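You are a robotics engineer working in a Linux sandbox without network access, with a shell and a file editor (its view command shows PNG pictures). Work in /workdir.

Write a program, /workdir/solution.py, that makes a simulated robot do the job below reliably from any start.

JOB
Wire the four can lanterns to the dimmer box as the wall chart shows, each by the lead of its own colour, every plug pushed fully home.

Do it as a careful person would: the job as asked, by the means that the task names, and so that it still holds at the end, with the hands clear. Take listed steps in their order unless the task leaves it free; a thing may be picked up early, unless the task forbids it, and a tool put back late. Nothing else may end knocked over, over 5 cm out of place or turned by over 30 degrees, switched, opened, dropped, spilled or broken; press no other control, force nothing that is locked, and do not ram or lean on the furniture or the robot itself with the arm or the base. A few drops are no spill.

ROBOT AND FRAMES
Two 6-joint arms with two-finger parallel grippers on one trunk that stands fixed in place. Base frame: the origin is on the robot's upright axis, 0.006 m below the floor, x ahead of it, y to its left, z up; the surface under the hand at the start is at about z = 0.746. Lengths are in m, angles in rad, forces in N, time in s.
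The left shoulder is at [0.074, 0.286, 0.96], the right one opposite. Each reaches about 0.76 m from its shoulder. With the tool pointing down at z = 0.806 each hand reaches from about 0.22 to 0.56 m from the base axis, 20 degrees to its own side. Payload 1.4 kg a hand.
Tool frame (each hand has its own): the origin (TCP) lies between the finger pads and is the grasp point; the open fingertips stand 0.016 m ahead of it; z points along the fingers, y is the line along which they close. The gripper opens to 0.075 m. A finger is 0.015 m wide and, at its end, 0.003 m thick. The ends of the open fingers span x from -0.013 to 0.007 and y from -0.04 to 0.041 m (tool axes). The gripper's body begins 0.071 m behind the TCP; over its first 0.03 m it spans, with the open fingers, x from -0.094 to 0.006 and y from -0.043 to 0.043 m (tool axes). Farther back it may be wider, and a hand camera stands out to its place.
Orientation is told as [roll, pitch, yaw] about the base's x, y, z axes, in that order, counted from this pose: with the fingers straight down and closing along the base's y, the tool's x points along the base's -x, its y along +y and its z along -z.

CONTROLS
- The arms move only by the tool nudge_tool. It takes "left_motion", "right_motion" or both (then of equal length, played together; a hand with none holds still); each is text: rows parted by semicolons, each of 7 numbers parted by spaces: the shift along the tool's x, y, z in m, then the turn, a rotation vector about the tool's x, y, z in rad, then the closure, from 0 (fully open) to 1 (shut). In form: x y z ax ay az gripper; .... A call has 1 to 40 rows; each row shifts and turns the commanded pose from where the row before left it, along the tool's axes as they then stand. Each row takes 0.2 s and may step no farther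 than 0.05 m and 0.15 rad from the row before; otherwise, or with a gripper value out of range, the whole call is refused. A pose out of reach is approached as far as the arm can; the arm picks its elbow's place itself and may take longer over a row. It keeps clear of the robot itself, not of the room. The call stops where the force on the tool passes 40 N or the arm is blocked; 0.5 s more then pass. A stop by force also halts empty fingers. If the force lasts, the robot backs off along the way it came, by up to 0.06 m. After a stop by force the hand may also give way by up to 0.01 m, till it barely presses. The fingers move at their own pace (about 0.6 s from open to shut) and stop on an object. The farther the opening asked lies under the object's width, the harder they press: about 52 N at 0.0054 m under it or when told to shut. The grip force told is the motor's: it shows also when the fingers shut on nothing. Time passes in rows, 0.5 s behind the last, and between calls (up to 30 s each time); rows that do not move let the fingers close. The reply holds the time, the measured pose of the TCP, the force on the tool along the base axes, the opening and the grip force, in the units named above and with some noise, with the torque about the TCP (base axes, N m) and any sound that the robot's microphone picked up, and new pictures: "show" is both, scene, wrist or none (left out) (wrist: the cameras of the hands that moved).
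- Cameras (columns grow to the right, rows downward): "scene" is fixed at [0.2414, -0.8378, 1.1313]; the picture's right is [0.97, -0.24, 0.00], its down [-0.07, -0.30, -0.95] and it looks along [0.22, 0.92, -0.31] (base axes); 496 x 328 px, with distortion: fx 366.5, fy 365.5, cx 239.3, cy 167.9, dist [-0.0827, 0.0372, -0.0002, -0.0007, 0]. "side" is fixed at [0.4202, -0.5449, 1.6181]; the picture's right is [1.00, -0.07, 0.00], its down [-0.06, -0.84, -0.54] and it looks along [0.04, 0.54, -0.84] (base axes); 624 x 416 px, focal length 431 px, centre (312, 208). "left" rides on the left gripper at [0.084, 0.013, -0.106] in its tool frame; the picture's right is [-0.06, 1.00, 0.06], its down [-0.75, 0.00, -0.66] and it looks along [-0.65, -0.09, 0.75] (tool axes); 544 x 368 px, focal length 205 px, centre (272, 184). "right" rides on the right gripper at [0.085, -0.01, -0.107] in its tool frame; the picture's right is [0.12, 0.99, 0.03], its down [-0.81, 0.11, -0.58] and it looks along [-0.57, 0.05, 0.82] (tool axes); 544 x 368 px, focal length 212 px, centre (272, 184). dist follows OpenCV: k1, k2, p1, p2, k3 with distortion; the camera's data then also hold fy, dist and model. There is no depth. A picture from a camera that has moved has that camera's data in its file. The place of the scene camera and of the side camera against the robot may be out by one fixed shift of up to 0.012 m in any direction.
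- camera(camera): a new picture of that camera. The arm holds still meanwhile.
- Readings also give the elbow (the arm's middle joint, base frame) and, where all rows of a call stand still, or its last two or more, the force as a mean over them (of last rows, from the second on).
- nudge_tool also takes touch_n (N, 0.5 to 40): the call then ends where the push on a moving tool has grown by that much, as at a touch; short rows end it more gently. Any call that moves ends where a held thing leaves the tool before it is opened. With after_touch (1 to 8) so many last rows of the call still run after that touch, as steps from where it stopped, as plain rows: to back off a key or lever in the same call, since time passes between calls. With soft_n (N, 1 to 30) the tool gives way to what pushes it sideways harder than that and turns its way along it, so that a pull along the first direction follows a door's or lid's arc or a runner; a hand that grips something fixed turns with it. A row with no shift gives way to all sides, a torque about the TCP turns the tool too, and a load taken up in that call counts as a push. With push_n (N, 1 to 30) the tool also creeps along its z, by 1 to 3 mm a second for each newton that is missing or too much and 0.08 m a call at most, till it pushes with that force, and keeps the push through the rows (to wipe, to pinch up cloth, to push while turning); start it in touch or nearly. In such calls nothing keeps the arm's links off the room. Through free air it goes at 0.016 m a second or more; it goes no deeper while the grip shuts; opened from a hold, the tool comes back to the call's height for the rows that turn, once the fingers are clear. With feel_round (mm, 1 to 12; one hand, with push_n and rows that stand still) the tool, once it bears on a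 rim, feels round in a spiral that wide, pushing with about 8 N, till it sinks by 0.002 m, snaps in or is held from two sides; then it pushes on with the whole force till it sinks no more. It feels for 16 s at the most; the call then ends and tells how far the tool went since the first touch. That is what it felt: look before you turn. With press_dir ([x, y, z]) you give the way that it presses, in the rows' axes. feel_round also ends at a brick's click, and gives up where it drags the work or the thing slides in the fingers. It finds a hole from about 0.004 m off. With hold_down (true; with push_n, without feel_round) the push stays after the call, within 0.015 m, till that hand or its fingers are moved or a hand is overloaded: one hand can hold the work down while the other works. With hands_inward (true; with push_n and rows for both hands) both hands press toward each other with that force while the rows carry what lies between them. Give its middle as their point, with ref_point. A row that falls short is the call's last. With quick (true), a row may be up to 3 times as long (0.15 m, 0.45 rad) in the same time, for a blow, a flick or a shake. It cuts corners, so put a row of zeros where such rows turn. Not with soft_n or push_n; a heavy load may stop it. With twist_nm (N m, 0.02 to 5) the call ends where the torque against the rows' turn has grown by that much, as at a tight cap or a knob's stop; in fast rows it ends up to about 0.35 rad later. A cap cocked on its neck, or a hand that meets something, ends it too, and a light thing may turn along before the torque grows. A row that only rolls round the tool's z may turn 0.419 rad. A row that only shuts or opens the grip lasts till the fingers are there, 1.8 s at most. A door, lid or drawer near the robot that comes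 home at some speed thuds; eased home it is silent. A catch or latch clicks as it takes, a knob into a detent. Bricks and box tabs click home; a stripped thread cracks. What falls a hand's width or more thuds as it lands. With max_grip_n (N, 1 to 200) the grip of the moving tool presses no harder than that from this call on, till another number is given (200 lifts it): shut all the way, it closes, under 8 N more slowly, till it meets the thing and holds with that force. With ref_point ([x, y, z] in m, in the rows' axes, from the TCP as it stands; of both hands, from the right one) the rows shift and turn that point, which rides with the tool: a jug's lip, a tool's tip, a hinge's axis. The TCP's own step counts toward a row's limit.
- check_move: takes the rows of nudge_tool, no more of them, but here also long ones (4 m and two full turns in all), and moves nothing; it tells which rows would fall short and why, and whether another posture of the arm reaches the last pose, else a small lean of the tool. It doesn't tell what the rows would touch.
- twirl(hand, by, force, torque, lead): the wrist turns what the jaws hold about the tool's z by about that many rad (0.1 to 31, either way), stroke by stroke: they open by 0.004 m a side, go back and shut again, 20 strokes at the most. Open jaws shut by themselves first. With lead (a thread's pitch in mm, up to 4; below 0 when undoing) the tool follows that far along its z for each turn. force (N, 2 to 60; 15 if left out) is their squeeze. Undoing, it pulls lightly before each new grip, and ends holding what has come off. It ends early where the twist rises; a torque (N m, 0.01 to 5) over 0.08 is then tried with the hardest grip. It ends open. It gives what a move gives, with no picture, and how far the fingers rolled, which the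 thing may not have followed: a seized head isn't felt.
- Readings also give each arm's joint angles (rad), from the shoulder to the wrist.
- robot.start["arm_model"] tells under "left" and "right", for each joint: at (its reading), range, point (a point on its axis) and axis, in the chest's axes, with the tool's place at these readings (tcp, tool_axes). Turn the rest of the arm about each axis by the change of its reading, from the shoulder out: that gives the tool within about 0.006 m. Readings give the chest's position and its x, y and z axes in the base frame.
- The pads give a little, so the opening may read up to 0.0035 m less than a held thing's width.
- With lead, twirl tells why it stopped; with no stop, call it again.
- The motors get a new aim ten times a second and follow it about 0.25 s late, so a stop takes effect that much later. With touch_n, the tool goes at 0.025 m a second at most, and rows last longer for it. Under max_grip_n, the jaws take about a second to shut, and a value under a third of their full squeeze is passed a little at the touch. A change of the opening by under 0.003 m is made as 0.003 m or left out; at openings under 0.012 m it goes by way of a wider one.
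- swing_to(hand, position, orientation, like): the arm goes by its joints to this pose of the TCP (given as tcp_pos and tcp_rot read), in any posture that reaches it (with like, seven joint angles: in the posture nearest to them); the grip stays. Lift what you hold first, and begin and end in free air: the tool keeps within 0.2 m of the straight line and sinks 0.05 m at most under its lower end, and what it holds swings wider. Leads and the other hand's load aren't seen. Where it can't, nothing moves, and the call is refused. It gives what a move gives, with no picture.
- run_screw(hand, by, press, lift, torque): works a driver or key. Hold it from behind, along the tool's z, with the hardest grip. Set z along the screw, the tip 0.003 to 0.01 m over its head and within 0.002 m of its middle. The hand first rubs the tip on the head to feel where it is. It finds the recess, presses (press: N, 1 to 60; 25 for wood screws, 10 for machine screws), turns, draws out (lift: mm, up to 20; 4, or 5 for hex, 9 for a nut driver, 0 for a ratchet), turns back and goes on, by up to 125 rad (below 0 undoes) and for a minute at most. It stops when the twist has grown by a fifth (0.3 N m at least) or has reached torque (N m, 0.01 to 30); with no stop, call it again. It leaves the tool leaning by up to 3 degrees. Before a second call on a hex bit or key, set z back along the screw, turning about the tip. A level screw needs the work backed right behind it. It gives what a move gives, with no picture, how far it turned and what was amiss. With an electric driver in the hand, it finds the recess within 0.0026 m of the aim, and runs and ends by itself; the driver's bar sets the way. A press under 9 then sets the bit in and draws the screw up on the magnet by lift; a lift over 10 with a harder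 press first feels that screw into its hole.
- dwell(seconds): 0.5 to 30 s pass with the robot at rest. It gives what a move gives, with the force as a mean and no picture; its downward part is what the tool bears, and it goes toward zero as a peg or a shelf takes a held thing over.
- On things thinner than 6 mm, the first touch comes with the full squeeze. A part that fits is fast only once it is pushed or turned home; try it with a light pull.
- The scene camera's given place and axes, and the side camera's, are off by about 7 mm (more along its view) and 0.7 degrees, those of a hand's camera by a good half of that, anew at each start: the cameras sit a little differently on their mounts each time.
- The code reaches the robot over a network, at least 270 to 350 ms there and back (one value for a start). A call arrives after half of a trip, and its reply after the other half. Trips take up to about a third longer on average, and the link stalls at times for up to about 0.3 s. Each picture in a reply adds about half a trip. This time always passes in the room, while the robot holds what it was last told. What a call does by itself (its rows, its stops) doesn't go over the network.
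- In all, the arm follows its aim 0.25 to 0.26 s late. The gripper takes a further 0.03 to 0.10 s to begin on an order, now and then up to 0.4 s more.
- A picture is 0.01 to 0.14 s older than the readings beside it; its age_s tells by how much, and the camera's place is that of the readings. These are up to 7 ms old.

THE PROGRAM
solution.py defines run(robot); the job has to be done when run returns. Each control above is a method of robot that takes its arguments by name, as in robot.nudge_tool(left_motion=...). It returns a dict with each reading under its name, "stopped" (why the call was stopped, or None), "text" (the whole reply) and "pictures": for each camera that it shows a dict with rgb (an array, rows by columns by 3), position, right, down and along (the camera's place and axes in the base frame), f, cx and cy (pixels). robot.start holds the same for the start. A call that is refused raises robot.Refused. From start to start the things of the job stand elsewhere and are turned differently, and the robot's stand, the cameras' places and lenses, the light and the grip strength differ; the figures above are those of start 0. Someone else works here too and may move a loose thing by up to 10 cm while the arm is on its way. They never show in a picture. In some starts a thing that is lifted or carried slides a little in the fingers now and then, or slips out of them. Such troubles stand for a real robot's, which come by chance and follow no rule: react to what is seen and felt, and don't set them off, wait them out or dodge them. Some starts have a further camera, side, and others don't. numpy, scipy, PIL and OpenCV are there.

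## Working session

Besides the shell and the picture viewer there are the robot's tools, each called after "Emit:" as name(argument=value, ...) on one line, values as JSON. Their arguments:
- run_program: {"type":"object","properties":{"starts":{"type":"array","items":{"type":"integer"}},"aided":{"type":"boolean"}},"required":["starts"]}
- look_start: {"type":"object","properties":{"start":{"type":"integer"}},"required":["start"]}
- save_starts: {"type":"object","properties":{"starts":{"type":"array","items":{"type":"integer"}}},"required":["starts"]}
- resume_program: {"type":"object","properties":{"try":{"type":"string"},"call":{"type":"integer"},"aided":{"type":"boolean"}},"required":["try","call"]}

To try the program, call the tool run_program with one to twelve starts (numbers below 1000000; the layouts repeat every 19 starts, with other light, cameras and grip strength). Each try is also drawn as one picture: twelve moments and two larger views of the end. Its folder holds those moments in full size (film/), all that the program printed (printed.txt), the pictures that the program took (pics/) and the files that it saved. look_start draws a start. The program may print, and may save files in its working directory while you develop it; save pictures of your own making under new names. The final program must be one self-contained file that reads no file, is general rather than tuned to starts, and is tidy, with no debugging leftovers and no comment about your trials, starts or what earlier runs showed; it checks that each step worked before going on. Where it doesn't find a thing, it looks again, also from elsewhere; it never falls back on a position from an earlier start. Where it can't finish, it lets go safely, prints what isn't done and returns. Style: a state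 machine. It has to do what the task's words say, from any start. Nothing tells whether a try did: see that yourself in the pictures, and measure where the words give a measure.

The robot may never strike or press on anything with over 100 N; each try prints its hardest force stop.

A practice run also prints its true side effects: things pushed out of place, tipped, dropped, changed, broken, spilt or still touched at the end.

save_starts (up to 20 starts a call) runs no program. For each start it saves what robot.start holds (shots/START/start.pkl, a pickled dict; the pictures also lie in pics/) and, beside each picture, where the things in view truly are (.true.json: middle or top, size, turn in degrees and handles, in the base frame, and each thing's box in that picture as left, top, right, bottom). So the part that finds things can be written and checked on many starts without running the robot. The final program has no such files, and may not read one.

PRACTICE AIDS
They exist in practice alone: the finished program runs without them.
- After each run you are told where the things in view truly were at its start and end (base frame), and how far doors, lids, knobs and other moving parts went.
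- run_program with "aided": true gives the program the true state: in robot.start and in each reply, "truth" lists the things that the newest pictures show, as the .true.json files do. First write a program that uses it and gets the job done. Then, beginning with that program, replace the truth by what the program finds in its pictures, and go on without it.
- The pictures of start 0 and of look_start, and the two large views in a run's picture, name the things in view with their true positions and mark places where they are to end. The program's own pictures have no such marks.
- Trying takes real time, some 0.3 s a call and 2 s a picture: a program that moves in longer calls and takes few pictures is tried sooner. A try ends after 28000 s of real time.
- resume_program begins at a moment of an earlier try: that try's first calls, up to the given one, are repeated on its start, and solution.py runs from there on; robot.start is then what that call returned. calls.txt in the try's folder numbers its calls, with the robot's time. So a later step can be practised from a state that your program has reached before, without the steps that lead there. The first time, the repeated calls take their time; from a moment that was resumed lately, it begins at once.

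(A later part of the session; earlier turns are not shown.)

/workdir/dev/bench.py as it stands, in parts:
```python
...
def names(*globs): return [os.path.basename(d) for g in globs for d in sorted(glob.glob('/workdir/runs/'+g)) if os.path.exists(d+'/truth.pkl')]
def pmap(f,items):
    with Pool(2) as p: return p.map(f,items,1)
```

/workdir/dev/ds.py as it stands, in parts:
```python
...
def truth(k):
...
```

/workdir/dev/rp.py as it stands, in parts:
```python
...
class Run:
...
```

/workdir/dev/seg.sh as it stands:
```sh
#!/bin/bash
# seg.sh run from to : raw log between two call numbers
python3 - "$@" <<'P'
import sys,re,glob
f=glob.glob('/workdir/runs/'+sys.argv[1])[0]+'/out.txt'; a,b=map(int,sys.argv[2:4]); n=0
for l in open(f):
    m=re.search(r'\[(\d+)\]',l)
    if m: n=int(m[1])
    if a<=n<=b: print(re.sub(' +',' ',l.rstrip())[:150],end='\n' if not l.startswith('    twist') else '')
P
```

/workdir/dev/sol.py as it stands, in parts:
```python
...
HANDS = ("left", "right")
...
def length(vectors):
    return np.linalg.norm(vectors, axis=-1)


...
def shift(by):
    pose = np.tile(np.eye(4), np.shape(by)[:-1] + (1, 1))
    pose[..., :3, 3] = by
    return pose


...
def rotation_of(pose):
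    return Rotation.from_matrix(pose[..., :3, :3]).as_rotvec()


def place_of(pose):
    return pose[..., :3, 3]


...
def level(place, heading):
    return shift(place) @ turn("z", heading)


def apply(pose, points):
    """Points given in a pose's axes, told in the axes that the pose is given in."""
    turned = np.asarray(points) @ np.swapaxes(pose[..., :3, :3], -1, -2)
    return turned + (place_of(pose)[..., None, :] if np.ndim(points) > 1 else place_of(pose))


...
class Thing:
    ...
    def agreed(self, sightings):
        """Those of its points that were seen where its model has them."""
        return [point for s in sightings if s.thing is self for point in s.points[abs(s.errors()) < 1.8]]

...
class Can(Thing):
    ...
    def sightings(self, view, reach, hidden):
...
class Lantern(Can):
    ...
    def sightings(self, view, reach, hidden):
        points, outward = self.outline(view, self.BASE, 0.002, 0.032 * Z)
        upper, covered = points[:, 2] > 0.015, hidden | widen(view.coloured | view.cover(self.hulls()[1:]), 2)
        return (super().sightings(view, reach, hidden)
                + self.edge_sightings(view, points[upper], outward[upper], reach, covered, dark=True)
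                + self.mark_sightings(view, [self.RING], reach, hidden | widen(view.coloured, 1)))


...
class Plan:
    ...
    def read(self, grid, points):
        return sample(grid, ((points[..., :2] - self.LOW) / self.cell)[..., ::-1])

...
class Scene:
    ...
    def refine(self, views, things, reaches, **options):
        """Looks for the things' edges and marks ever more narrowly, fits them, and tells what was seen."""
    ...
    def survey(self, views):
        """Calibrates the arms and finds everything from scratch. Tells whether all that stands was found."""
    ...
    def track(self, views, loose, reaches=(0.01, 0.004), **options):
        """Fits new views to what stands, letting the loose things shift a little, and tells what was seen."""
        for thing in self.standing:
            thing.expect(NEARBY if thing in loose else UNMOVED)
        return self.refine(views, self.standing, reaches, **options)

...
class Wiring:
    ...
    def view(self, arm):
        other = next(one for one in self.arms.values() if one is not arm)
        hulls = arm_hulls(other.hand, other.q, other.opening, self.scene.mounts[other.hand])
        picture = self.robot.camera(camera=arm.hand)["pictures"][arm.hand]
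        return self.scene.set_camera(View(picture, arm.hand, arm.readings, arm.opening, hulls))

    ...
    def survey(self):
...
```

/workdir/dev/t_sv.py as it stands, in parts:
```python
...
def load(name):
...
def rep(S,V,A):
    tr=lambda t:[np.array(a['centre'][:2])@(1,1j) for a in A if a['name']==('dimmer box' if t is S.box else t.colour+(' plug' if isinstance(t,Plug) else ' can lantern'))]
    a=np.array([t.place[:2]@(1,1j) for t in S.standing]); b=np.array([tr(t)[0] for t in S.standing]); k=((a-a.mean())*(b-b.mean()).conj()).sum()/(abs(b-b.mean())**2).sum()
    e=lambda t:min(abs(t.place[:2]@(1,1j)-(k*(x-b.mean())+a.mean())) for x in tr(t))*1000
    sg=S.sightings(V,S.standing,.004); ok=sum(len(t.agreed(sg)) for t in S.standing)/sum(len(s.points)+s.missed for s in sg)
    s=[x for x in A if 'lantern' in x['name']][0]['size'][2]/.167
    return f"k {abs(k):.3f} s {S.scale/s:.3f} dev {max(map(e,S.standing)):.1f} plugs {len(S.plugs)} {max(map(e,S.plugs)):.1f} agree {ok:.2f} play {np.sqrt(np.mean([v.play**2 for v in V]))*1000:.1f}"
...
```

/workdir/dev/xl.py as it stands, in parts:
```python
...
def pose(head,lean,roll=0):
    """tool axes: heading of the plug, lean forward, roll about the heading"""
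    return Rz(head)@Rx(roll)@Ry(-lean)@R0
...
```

View /workdir/view/a.png

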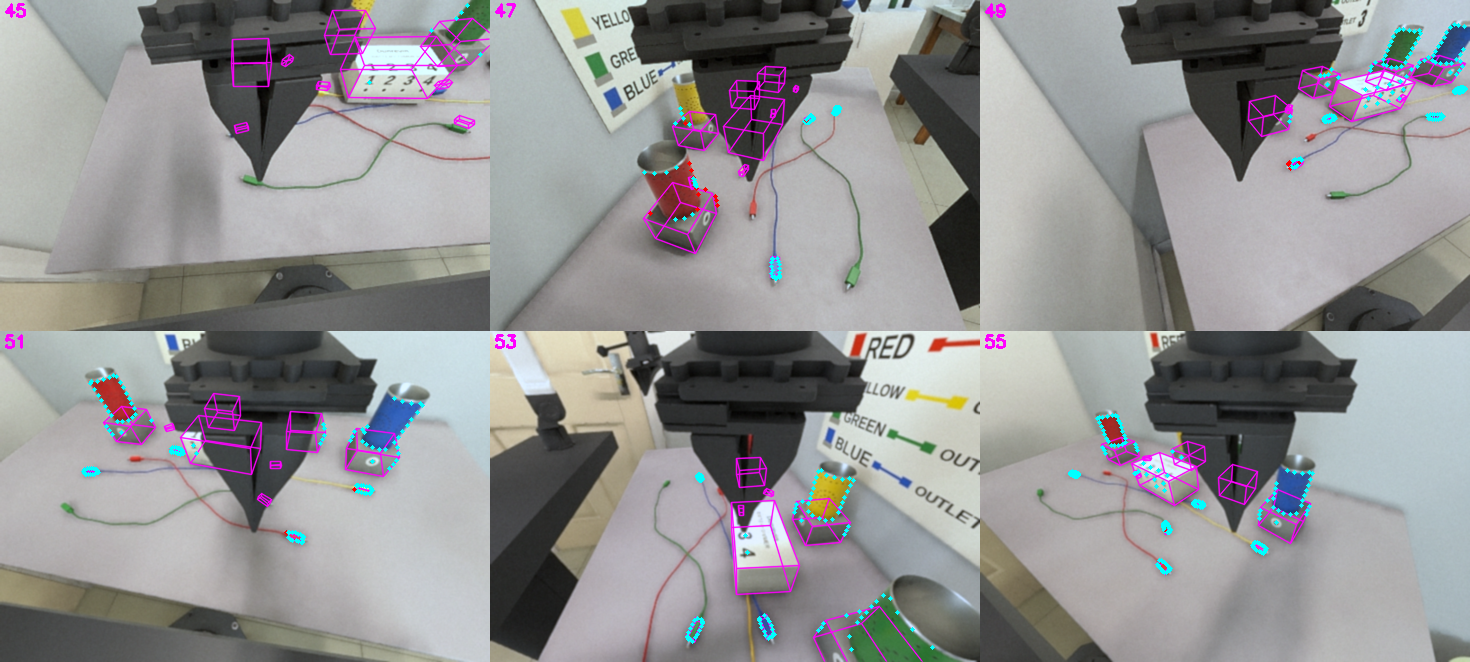

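```bash
cd /workdir/dev && grep -n "def true_mount" -A32 ../src/p2_vision.py; python3 - <<'P'
from t_sv import *
for name in ('055_start764','055_start772','052_start574'):
    R,S,V0,A,ks=load(name); S.survey(V0); sg=S.sightings(V0,S.standing+S.plugs,.004)
    print(name,'survey seen',[sum(len(t.agreed([x for x in sg if x.view is v])) for t in S.standing+S.plugs) for v in V0])
    V=[R.view(k,S) for k in ks[:6]]; before=[v.pose.copy() for v in V]
    for _ in range(2): S.track(V,[],(.03,.015),play=.012)
    sg=S.refine(V,S.standing+S.plugs,(.008,.004),play=.012)
    for v,b in zip(V,before):
        s=[x for x in sg if x.view is v]; d=v.pose@np.linalg.inv(b)
        print(v.hand[0],'play',np.round(v.play*1000),'eye',(v.eye-place_of(b))*1000,'rot',rotation_of(d)*1000,sum(len(t.agreed(s)) for t in S.standing+S.plugs),sum(len(x.points)+x.missed for x in s))
    S.refine(V0+V,S.standing+S.plugs,(.006,.004,.004),calibrate=True); print(rep(S,V0+V,A),{h:np.round(S.offsets[h]*1000) for h in HANDS},[np.round(S.skews[h]*1000) for h in HANDS])
P
```

```text
208:def true_mount(views):
209-    """The camera's pose on its hand, set right by where it sees the tips of the open fingers."""
210-    view = views[0]
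211-    grey = np.max([np.where(other.coloured, 255, other.grey) for other in views], 0)
212-    tips = np.array([(0.004, side * (view.opening / 2 + 0.0015), 0.0137) for side in (-1, 1)])
213-    window = np.moveaxis(np.mgrid[-24:24:0.25, -24:24:0.25], 0, -1)
214-    seen = []
215-    for tip in tips:
216-        guess, root = view.project(apply(view.tool, [tip, tip * (1, 1.1, -1)]))
217-        patch, onward = sample(grey, guess + window), window @ unit(guess - root)
218-        labels, _ = ndimage.label(patch < (np.percentile(patch, 3) + np.median(patch)) / 2)
219-        finger = labels == np.bincount(labels[labels > 0], minlength=1).argmax()
220-        seen.append(guess + window[finger & (onward > onward[finger].max() - 0.02 * view.focal)].mean(0))
221-    rays = unit(view.rays(seen) @ view.tool[:3, :3])
222-    across = np.eye(3) - rays[:, :, None] * rays[:, None]
223-    error = np.linalg.solve(across.sum(0), np.einsum("ijk,ik->j", across, tips)) - place_of(view.mount)
224-    return shift(error if length(error) < 0.015 else 0 * error) @ view.mount
225-
226-
227-def chart_votes(view, table):
228-    """For each colour's lead on the wall chart, how like each digit the large figure in its row is."""
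229-    up, across = np.mgrid[table + 0.55:table + 0.05:-0.001, 0.5:-0.5:-0.001]
230-    pixels = view.project(np.stack([np.full(up.shape, 0.76), across, up], -1))
231-    grey = sample(view.grey, pixels)
232-    clear = sample(~view.robot_mask(), pixels) > 0.99
233-    ink = (grey < 0.62 * ndimage.grey_closing(grey, 21)) & (sample(view.coloured, pixels) < 0.5)
234-    _, labels, boxes, _ = cv2.connectedComponentsWithStats((ink | ~clear).astype(np.uint8))
235-    middles, heights = boxes[:, :2] + (boxes[:, 2:4] - 1) / 2, boxes[:, 3]
236-    u, v = np.meshgrid(np.linspace(-0.4, 0.4, 17), np.linspace(-0.5, 0.5, 21))
237-    prints = [ndimage.gaussian_filter(np.float32(1 - digit_print(number, u * 1.2, -v, serifs=False)), 1)
238-              for number in STROKES]
239-    votes = np.zeros((len(COLOURS), len(STROKES)))
240-    for row, colour in zip(votes, COLOURS):
055_start764 survey seen [127, 170, 81, 172, 148, 224, 227, 138, 183, 93, 203, 276, 239, 234]
l play [  0.   1. -17.  -0.  -4.   8.] eye [ 2.5 -2.1  2. ] rot [ -8.3 -13.2   7.8] 88 91
l play [-20.   7. -20.  -6.   8. -18.] eye [5.4 8.4 2.6] rot [  6.  -23.7   2.6] 146 158
l play [-1. -2. -4. -2. -4. -0.] eye [0.5 0.3 0.9] rot [ 0.4 -9.   0.9] 231 240
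r play [ -3.   1.   0. -10.   4.  -2.] eye [ 1.5 -0.5 -1.5] rot [ -0.3 -10.1  -0.9] 207 212
r play [ 7. -1.  8. -6.  6. -4.] eye [ 0.6  2.  -1.2] rot [-6.2 -0.4 10.1] 144 151
r play [ -3.   2.   0.  -4.  -5. -10.] eye [ 0.8 -1.7 -1. ] rot [ 1.5 -5.   6.7] 244 255
k 0.985 s 0.981 dev 1.6 plugs 8 2.0 agree 0.98 play 4.3 {'left': array([  2.,   1., -13.,   7., -24.,  35.]), 'right': array([  0., -11.,  15., -62.,  34.,  -4.])} [array([  5., -11.,  -5.]), array([-1., -4.,  1.])]
055_start772 survey seen [113, 154, 108, 196, 238, 255, 263, 78, 127, 77, 160, 228, 257, 246]
r play [  1. -10.   9. -16.  -1.   8.] eye [-0.7  1.  -2. ] rot [  5.9 -15.3  -6.9] 225 243
r play [  3.   9. -15.  11.   5.  -1.] eye [1.2 1.  0.7] rot [-5.4  4.   3.5] 201 220
r play [-4. -8.  8.  2. -5. -3.] eye [-2.5  0.4 -0.2] rot [ 4.5 -0.8  0.1] 271 293
l play [ 1. -3. -1. -8. -3.  5.] eye [ 0.5 -1.1 -0.5] rot [-5.8 -9.6  4.4] 181 197
l play [ 1. -7.  9. -4.  3. -1.] eye [-0.9  0.2  0.9] rot [ 2.6 -3.9 -1.4] 218 237
l play [-3. -4.  1.  4. -5. -5.] eye [-1.   0.3  0.5] rot [-3.7 -1.5 -3.4] 270 290
k 1.000 s 1.001 dev 0.6 plugs 8 2.4 agree 0.97 play 2.5 {'left': array([ 33.,  -6.,   6., -43.,  12.,   7.]), 'right': array([-16.,   3.,   6.,  23.,  18., -56.])} [array([-13.,  -2.,   8.]), array([ 3., -5., -6.])]
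052_start574 survey seen [110, 161, 63, 179, 172, 245, 243, 155, 240, 160, 264, 288, 236, 241]
l play [ -2.   2.   4. -15.  -1.   7.] eye [ 1.4 -1.1 -2.7] rot [-3.5 -8.7  8.5] 108 112
l play [ 3.  1. -0. -1.  5.  0.] eye [ 0.3 -0.6  0.3] rot [ 5.1 -1.3 -1.6] 172 181
l play [-3.  1. -6.  2. -5. -3.] eye [0.6 0.9 0.5] rot [-3.  -5.  -0.7] 256 265
r play [  1.  -8.   7. -15.   3.   4.] eye [-0.2  0.4 -2.1] rot [  2.5 -15.9  -2. ] 229 237
r play [ 7.  1. -0.  1.  7.  3.] eye [-0.   2.4  0.6] rot [-7.4  0.5  4.1] 159 176
r play [-5. -3.  3.  0. -5. -7.] eye [-1.  -0.8 -0.4] rot [ 3.9 -2.5  3.1] 253 264
k 0.995 s 0.994 dev 1.6 plugs 8 1.5 agree 0.98 play 2.3 {'left': array([-21.,   5.,  -0., -12., -27.,  44.]), 'right': array([ 25.,  -7.,  10., -62.,  32.,  -3.])} [array([ 3., -0., -1.]), array([-2., -4., -1.])]
```

```bash
cd /workdir/dev && cat > t_line.py <<'P'
"""true minus believed place of the held plug before each FIND_HOLE, in the mouth's axes"""
from bench import *
import sys
def cases(name):
    R=Run(name); T=pickle.load(open(R.d+'/truth.pkl','rb')); L=open(R.d+'/out.txt').read().split('\n'); o=[]
    for i,l in enumerate(L):
        if l.startswith(' => '): e=l
        m=re.match(r'\[(\d+)\] t\d+ r\d+ line_up',l)
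        if m: lu=int(m[1])
        m=re.match(r'\[(\d+)\] t\d+ r\d+ find_hole',l)
        if not m: continue
        n=int(m[1]); fr=np.array(L[i+1].split('[')[1][:-1].split(),float); w=e.split(); c=w[3]; box='B' in re.search(r'-> [rygb]([LB])',e)[1]
        tips=[x for x in L[i+2:i+9] if x.startswith('    tip')]; nxt=[x for x in L[i+2:i+12] if x.startswith('[')][0]
        H=[t for k in sorted(T) if k<=n for t in T[k] if t['name'].startswith('dimmer' if box else c+' can')][-1]; s=[t for k in T for t in T[k] if 'lantern' in t['name']][0]['size'][2]/.167
        z=H['centre'][2]+(0 if box else (.0385-.0835)*s)
        M=level((*H['centre'][:2],z),np.radians(H['yaw']+90))@shift(np.array((-.048,(2.5-dict(red=2,yellow=4,green=1,blue=3)[c])*.03655,0) if box else (-.041,0,0))*s)
        P=[apply(np.linalg.inv(M),t['centre'])*1000+(22.8*s,0,0) for t in T[n] if t['name']==c+' plug']
        if P and tips: o.append(dict(name=name,lu=lu,n=n,hand=w[2],c=c,box=box,err=min(P,key=length)-fr,true=min(P,key=length),miss='back_off' in nxt,tip=np.array(tips[0].split('[')[2].split(']')[0].split(),float)))
    return [x for x in o if length(x['err'])<40]
if __name__=='__main__':
    C=sum(pmap(cases,[n for n in names(*sys.argv[1:]) if n[:3] not in('053','054')]),[])
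    for b in (0,1):
        E=np.array([c['err'] for c in C if c['box']==b and not c['miss']]); print('box',b,len(E),'mean',E.mean(0),'sd',E.std(0),'miss',sum(c['miss'] for c in C if c['box']==b),'tip',np.percentile([c['tip'][0] for c in C if c['box']==b and not c['miss']],(5,50,95)))
    for c in C:
        if c['miss']: print(c['name'][-3:],c['n'],c['hand'][0],c['c'][0]+'LB'[c['box']],'err',c['err'].round(),'true',c['true'].round(),'tip',c['tip'].round())
P
python3 t_line.py '05[125]_*'
```

```text
multiprocessing.pool.RemoteTraceback: 
"""
Traceback (most recent call last):
  File "/workdir/dev/t_line.py", line 12, in cases
    n=int(m[1]); fr=np.array(L[i+1].split('[')[1][:-1].split(),float); w=e.split(); c=w[3]; box='B' in re.search(r'-> [rygb]([LB])',e)[1]
                    ~~~~~~~~^^^^^^^^^^^^^^^^^^^^^^^^^^^^^^^^^^^^^^^^^
ValueError: could not convert string to float: '76]'
"""

The above exception was the direct cause of the following exception:

Traceback (most recent call last):
  File "/workdir/dev/t_line.py", line 21, in <module>
    C=sum(pmap(cases,[n for n in names(*sys.argv[1:]) if n[:3] not in('053','054')]),[])
          ~~~~^^^^^^^^^^^^^^^^^^^^^^^^^^^^^^^^^^^^^^^^^^^^^^^^^^^^^^^^^^^^^^^^^^^^^^
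  File "/workdir/dev/bench.py", line 28, in pmap
    with Pool(2) as p: return p.map(f,items,1)
                              ~~~~~^^^^^^^^^^^
ValueError: could not convert string to float: '76]'
```

```bash
cd /workdir/dev && sed -i "s/        if not m: continue/        if not m or not L[i+1].startswith('    from'): continue/; s/L=open(R.d+'\/out.txt').read().split('\\\\n'); o=\[\]/L=[k for k,_ in itertools.groupby(open(R.d+'\/out.txt').read().split('\\\\n'))]; o=[]/" t_line.py && python3 t_line.py '05[125]_*' 2>&1 | tail -60
```

```text
/workdir/dev/t_line.py:23: RuntimeWarning: Mean of empty slice.
  E=np.array([c['err'] for c in C if c['box']==b and not c['miss']]); print('box',b,len(E),'mean',E.mean(0),'sd',E.std(0),'miss',sum(c['miss'] for c in C if c['box']==b),'tip',np.percentile([c['tip'][0] for c in C if c['box']==b and not c['miss']],(5,50,95)))
numpy/_core/_methods.py:144: RuntimeWarning: invalid value encountered in scalar divide
  ret = ret.dtype.type(ret / rcount)
numpy/_core/_methods.py:222: RuntimeWarning: Degrees of freedom <= 0 for slice
  ret = _var(a, axis=axis, dtype=dtype, out=out, ddof=ddof,
numpy/_core/_methods.py:180: RuntimeWarning: invalid value encountered in divide
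  arrmean = um.true_divide(arrmean, div, out=arrmean,
numpy/_core/_methods.py:214: RuntimeWarning: invalid value encountered in scalar divide
  ret = ret.dtype.type(ret / rcount)
Traceback (most recent call last):
  File "/workdir/dev/t_line.py", line 23, in <module>
    E=np.array([c['err'] for c in C if c['box']==b and not c['miss']]); print('box',b,len(E),'mean',E.mean(0),'sd',E.std(0),'miss',sum(c['miss'] for c in C if c['box']==b),'tip',np.percentile([c['tip'][0] for c in C if c['box']==b and not c['miss']],(5,50,95)))
                                                                                                                                                                                  ~~~~~~~~~~~~~^^^^^^^^^^^^^^^^^^^^^^^^^^^^^^^^^^^^^^^^^^^^^^^^^^^^^^^^^^^^^^^^^^^^^
IndexError: index -1 is out of bounds for axis 0 with size 0
```

```bash
cd /workdir/dev && python3 - <<'P'
import pickle
T=pickle.load(open('../runs/055_start764/truth.pkl','rb'))
for k in (1370,1372,1374,1376):
    print(k,[(t['name'],t['centre']) for t in T.get(k,[]) if 'blue' in t['name']])
print([t for t in T[1376] if 'blue can' in t['name']])
P
bash seg.sh 055_start764 1362 1381
```

```text
1370 []
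1372 [('blue lead', [0.405, -0.185, 0.774]), ('blue plug', [0.435, -0.326, 0.838]), ('blue plug', [0.505, -0.148, 0.748]), ('blue can lantern', [0.51, -0.39, 0.823])]
1374 [('blue lead', [0.407, -0.187, 0.764]), ('blue plug', [0.444, -0.331, 0.806]), ('blue plug', [0.505, -0.148, 0.748]), ('blue can lantern', [0.51, -0.39, 0.823])]
1376 [('blue lead', [0.41, -0.19, 0.76]), ('blue plug', [0.451, -0.341, 0.791]), ('blue plug', [0.505, -0.148, 0.748]), ('blue can lantern', [0.51, -0.39, 0.823])]
[{'name': 'blue can lantern', 'centre': [0.51, -0.39, 0.823], 'size': [0.081, 0.081, 0.163], 'yaw': -131.0, 'tilt': 0, 'foot_top_z': [0.742, 0.905]}]
[1362] t3703 r4091 choose
 => 1362 right blue plug [ 403 -380] -41 -> bL cost 1.99 lean 0.78 hd -0 roll 0.0 open 0.032
[1362] t3703 r4091 pick
 shut [1367] [0.1] w 0.0108
 held [1369] -5.8 2.3 w 0.0108
[1369] t3719 r4107 line_up
 carry [1371] lag [ 1.1 0.5 -0.6]
 held [1372] 0.0 0.0 w 0.0108
 held [1374] -3.8 -4.6 w 0.0108
 held [1376] 4.2 -1.1 w 0.0108
 from [-6.2 -0.3 9.1]
[1376] t3728 r4125 find_hole
 tip [1378] [ 8.7 0.4 -3.8]
 twist [4.5 3.5] d [ 1.1 -0.4 -5.1] F [ 0.9 3.2 -2.1] tip [1379] [ 9.7 -0.1 -9. ] MISS
[1379] t3743 r4164 back_off
```

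```bash
cd /workdir/dev && sed -i "s/L\[i+1\]/L[i-1]/g; s/L\[i+2:/L[i+1:/g" t_line.py && python3 t_line.py '05[125]_*' 2>&1 | tail -60 | cut -c1-130
```

```text
box 0 142 mean [-1.8 -0.  -0.2] sd [2.5 1.  1.1] miss 37 tip [2.  4.7 7.7]
box 1 144 mean [-1.9  0.1 -0.3] sd [2.7 1.1 0.9] miss 12 tip [1.9 4.7 8.6]
380 422 r yL err [ 7. -1. -3.] true [ 0.  8. -1.] tip [ -6.  11. -15.]
380 433 r yL err [ 8. -4. -0.] true [-1.  7. -3.] tip [ -8.  13. -18.]
380 444 r yL err [ 9.  3. -1.] true [ 0.  8. -3.] tip [ -8.   8. -19.]
380 499 r yL err [-8.  0.  1.] true [-13.   1.   7.] tip [7. 2. 1.]
383 422 r bL err [-0.  0.  1.] true [-11.   7.   8.] tip [ 1.  8. -6.]
383 434 r bL err [-0. -2. -0.] true [-10.   3.   4.] tip [ 2.  8. -4.]
383 446 r bL err [-2.  3.  1.] true [-12.   6.   6.] tip [ 1.  6. -6.]
384 201 r gB err [-4. -0. -1.] true [-10.   1.   4.] tip [8. 4. 0.]
384 214 r gB err [-5.  3.  1.] true [-10.   3.   5.] tip [9. 4. 1.]
384 355 r bB err [-6. -0.  2.] true [-11.  -0.   8.] tip [ 8.  3. -4.]
384 368 r bB err [-6.  2.  2.] true [-11.   3.   7.] tip [ 7.  1. -0.]
386 171 r bB err [ 0. -1. -1.] true [-6.  2.  3.] tip [-0. -2. -3.]
386 184 r bB err [ 1. -3. -1.] true [-5. -2.  5.] tip [-1. -2. -4.]
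386 902 r yB err [-6.  1.  1.] true [-10.   4.   6.] tip [ 6. -2. -3.]
577 748 l rL err [-5.  0.  3.] true [-13.  -2.   6.] tip [ 6. -2. -5.]
577 761 l rL err [-5.  3.  2.] true [-11.   1.   7.] tip [ 6. -2. -6.]
577 773 l rL err [-5. -4.  2.] true [-11.  -4.   7.] tip [ 6. -2. -6.]
578 326 r yL err [-1.  0. -0.] true [-7. -1.  4.] tip [ 2.  4. -1.]
578 339 r yL err [-2.  3. -2.] true [-7.  1.  5.] tip [ 2.  2. -2.]
580 389 r gL err [-0. -1. -4.] true [-4.  1.  4.] tip [ 0.  3. -4.]
580 402 r gL err [-1.  2. -3.] true [-7.  3.  2.] tip [ 2. -0. -1.]
581 399 l gL err [-7. -0.  2.] true [-13.   1.   7.] tip [ 7.  3. -2.]
581 412 l gL err [-7. -3.  2.] true [-10.  -2.   7.] tip [ 8.  4. -2.]
581 425 l gL err [-8.  3.  3.] true [-14.   5.   7.] tip [ 7.  4. -2.]
588 204 r gL err [-14.   0.   3.] true [-19.   0.  10.] tip [13. -1.  8.]
588 229 r gL err [-14.   2.   4.] true [-22.   2.   9.] tip [13. -2.  6.]
588 771 r yL err [1. 0. 1.] true [-12.  -4.   3.] tip [-1. -7. -9.]
588 783 r yL err [1. 3. 1.] true [-12.  -0.   4.] tip [ -0.  -6. -10.]
588 795 r yL err [ 1. -3. -1.] true [-5. -4.  6.] tip [ -0.  -1. -10.]
588 851 r yL err [-4. -0.  2.] true [-9. -1.  7.] tip [ 5. -3. -6.]
588 862 r yL err [-3.  3.  3.] true [-10.   1.   8.] tip [ 4. -6. -4.]
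588 874 r yL err [-4. -3. -0.] true [-10.  -3.   9.] tip [ 5. -1. -2.]
762 126 l bL err [-3. -0.  0.] true [-9. -0.  4.] tip [ 3.  1. -7.]
762 350 r yL err [-3.  0.  0.] true [-11.  -0.   1.] tip [5. 2. 3.]
762 579 l yL err [ 3. -1. -0.] true [-2. -1.  6.] tip [-2. -4. -5.]
764 554 r rB err [-4.  0.  0.] true [-8.  0.  7.] tip [ 6.  4. -1.]
764 567 r rB err [-3.  3. -0.] true [-8.  3.  6.] tip [ 5.  3. -3.]
764 1142 r bL err [-7.  1.  2.] true [-12.   2.  10.] tip [ 8.  2. -3.]
764 1155 r bL err [-7.  2.  4.] true [-13.   2.  13.] tip [ 8.  2. -1.]
764 1168 r bL err [-7. -4.  5.] true [-13.  -4.  11.] tip [ 8. -1. -3.]
764 1234 r bL err [-7. -2.  3.] true [-13.  -3.  13.] tip [ 8.  3. -3.]
764 1247 r bL err [-7.  3.  4.] true [-12.   4.  10.] tip [ 9.  1. -4.]
764 1260 r bL err [-7. -4.  3.] true [-11.  -3.  11.] tip [ 8.  2. -4.]
764 1376 r bL err [-8. -1.  3.] true [-14.  -2.  12.] tip [ 9.  0. -4.]
764 1389 r bL err [-6. -3.  4.] true [-12.  -2.   8.] tip [ 8.  3. -3.]
764 1402 r bL err [-7.  2.  4.] true [-12.   4.  10.] tip [ 9.  4. -3.]
765 550 r bB err [ 8.  1. -3.] true [0. 5. 4.] tip [-4.  0. -7.]
765 562 r bB err [ 8. -4. -5.] true [ 1. -1.  1.] tip [-4.  4. -5.]
765 573 r bB err [ 9.  3. -5.] true [1. 5. 2.] tip [-7.  3. -9.]
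```

```bash
cd /workdir; ls; wc -l src/*
```

```text
dev
pics
runs
shots
solution.py
src
src_037
src_050
src_051
src_052
src_055
src_old
start0
view
    28 src/p0_head.py
   157 src/p1_geometry.py
   251 src/p2_vision.py
   255 src/p3_things.py
   517 src/p4_scene.py
   131 src/p5_arm.py
   441 src/p6_planner.py
   481 src/p7_machine.py
  2261 total
```

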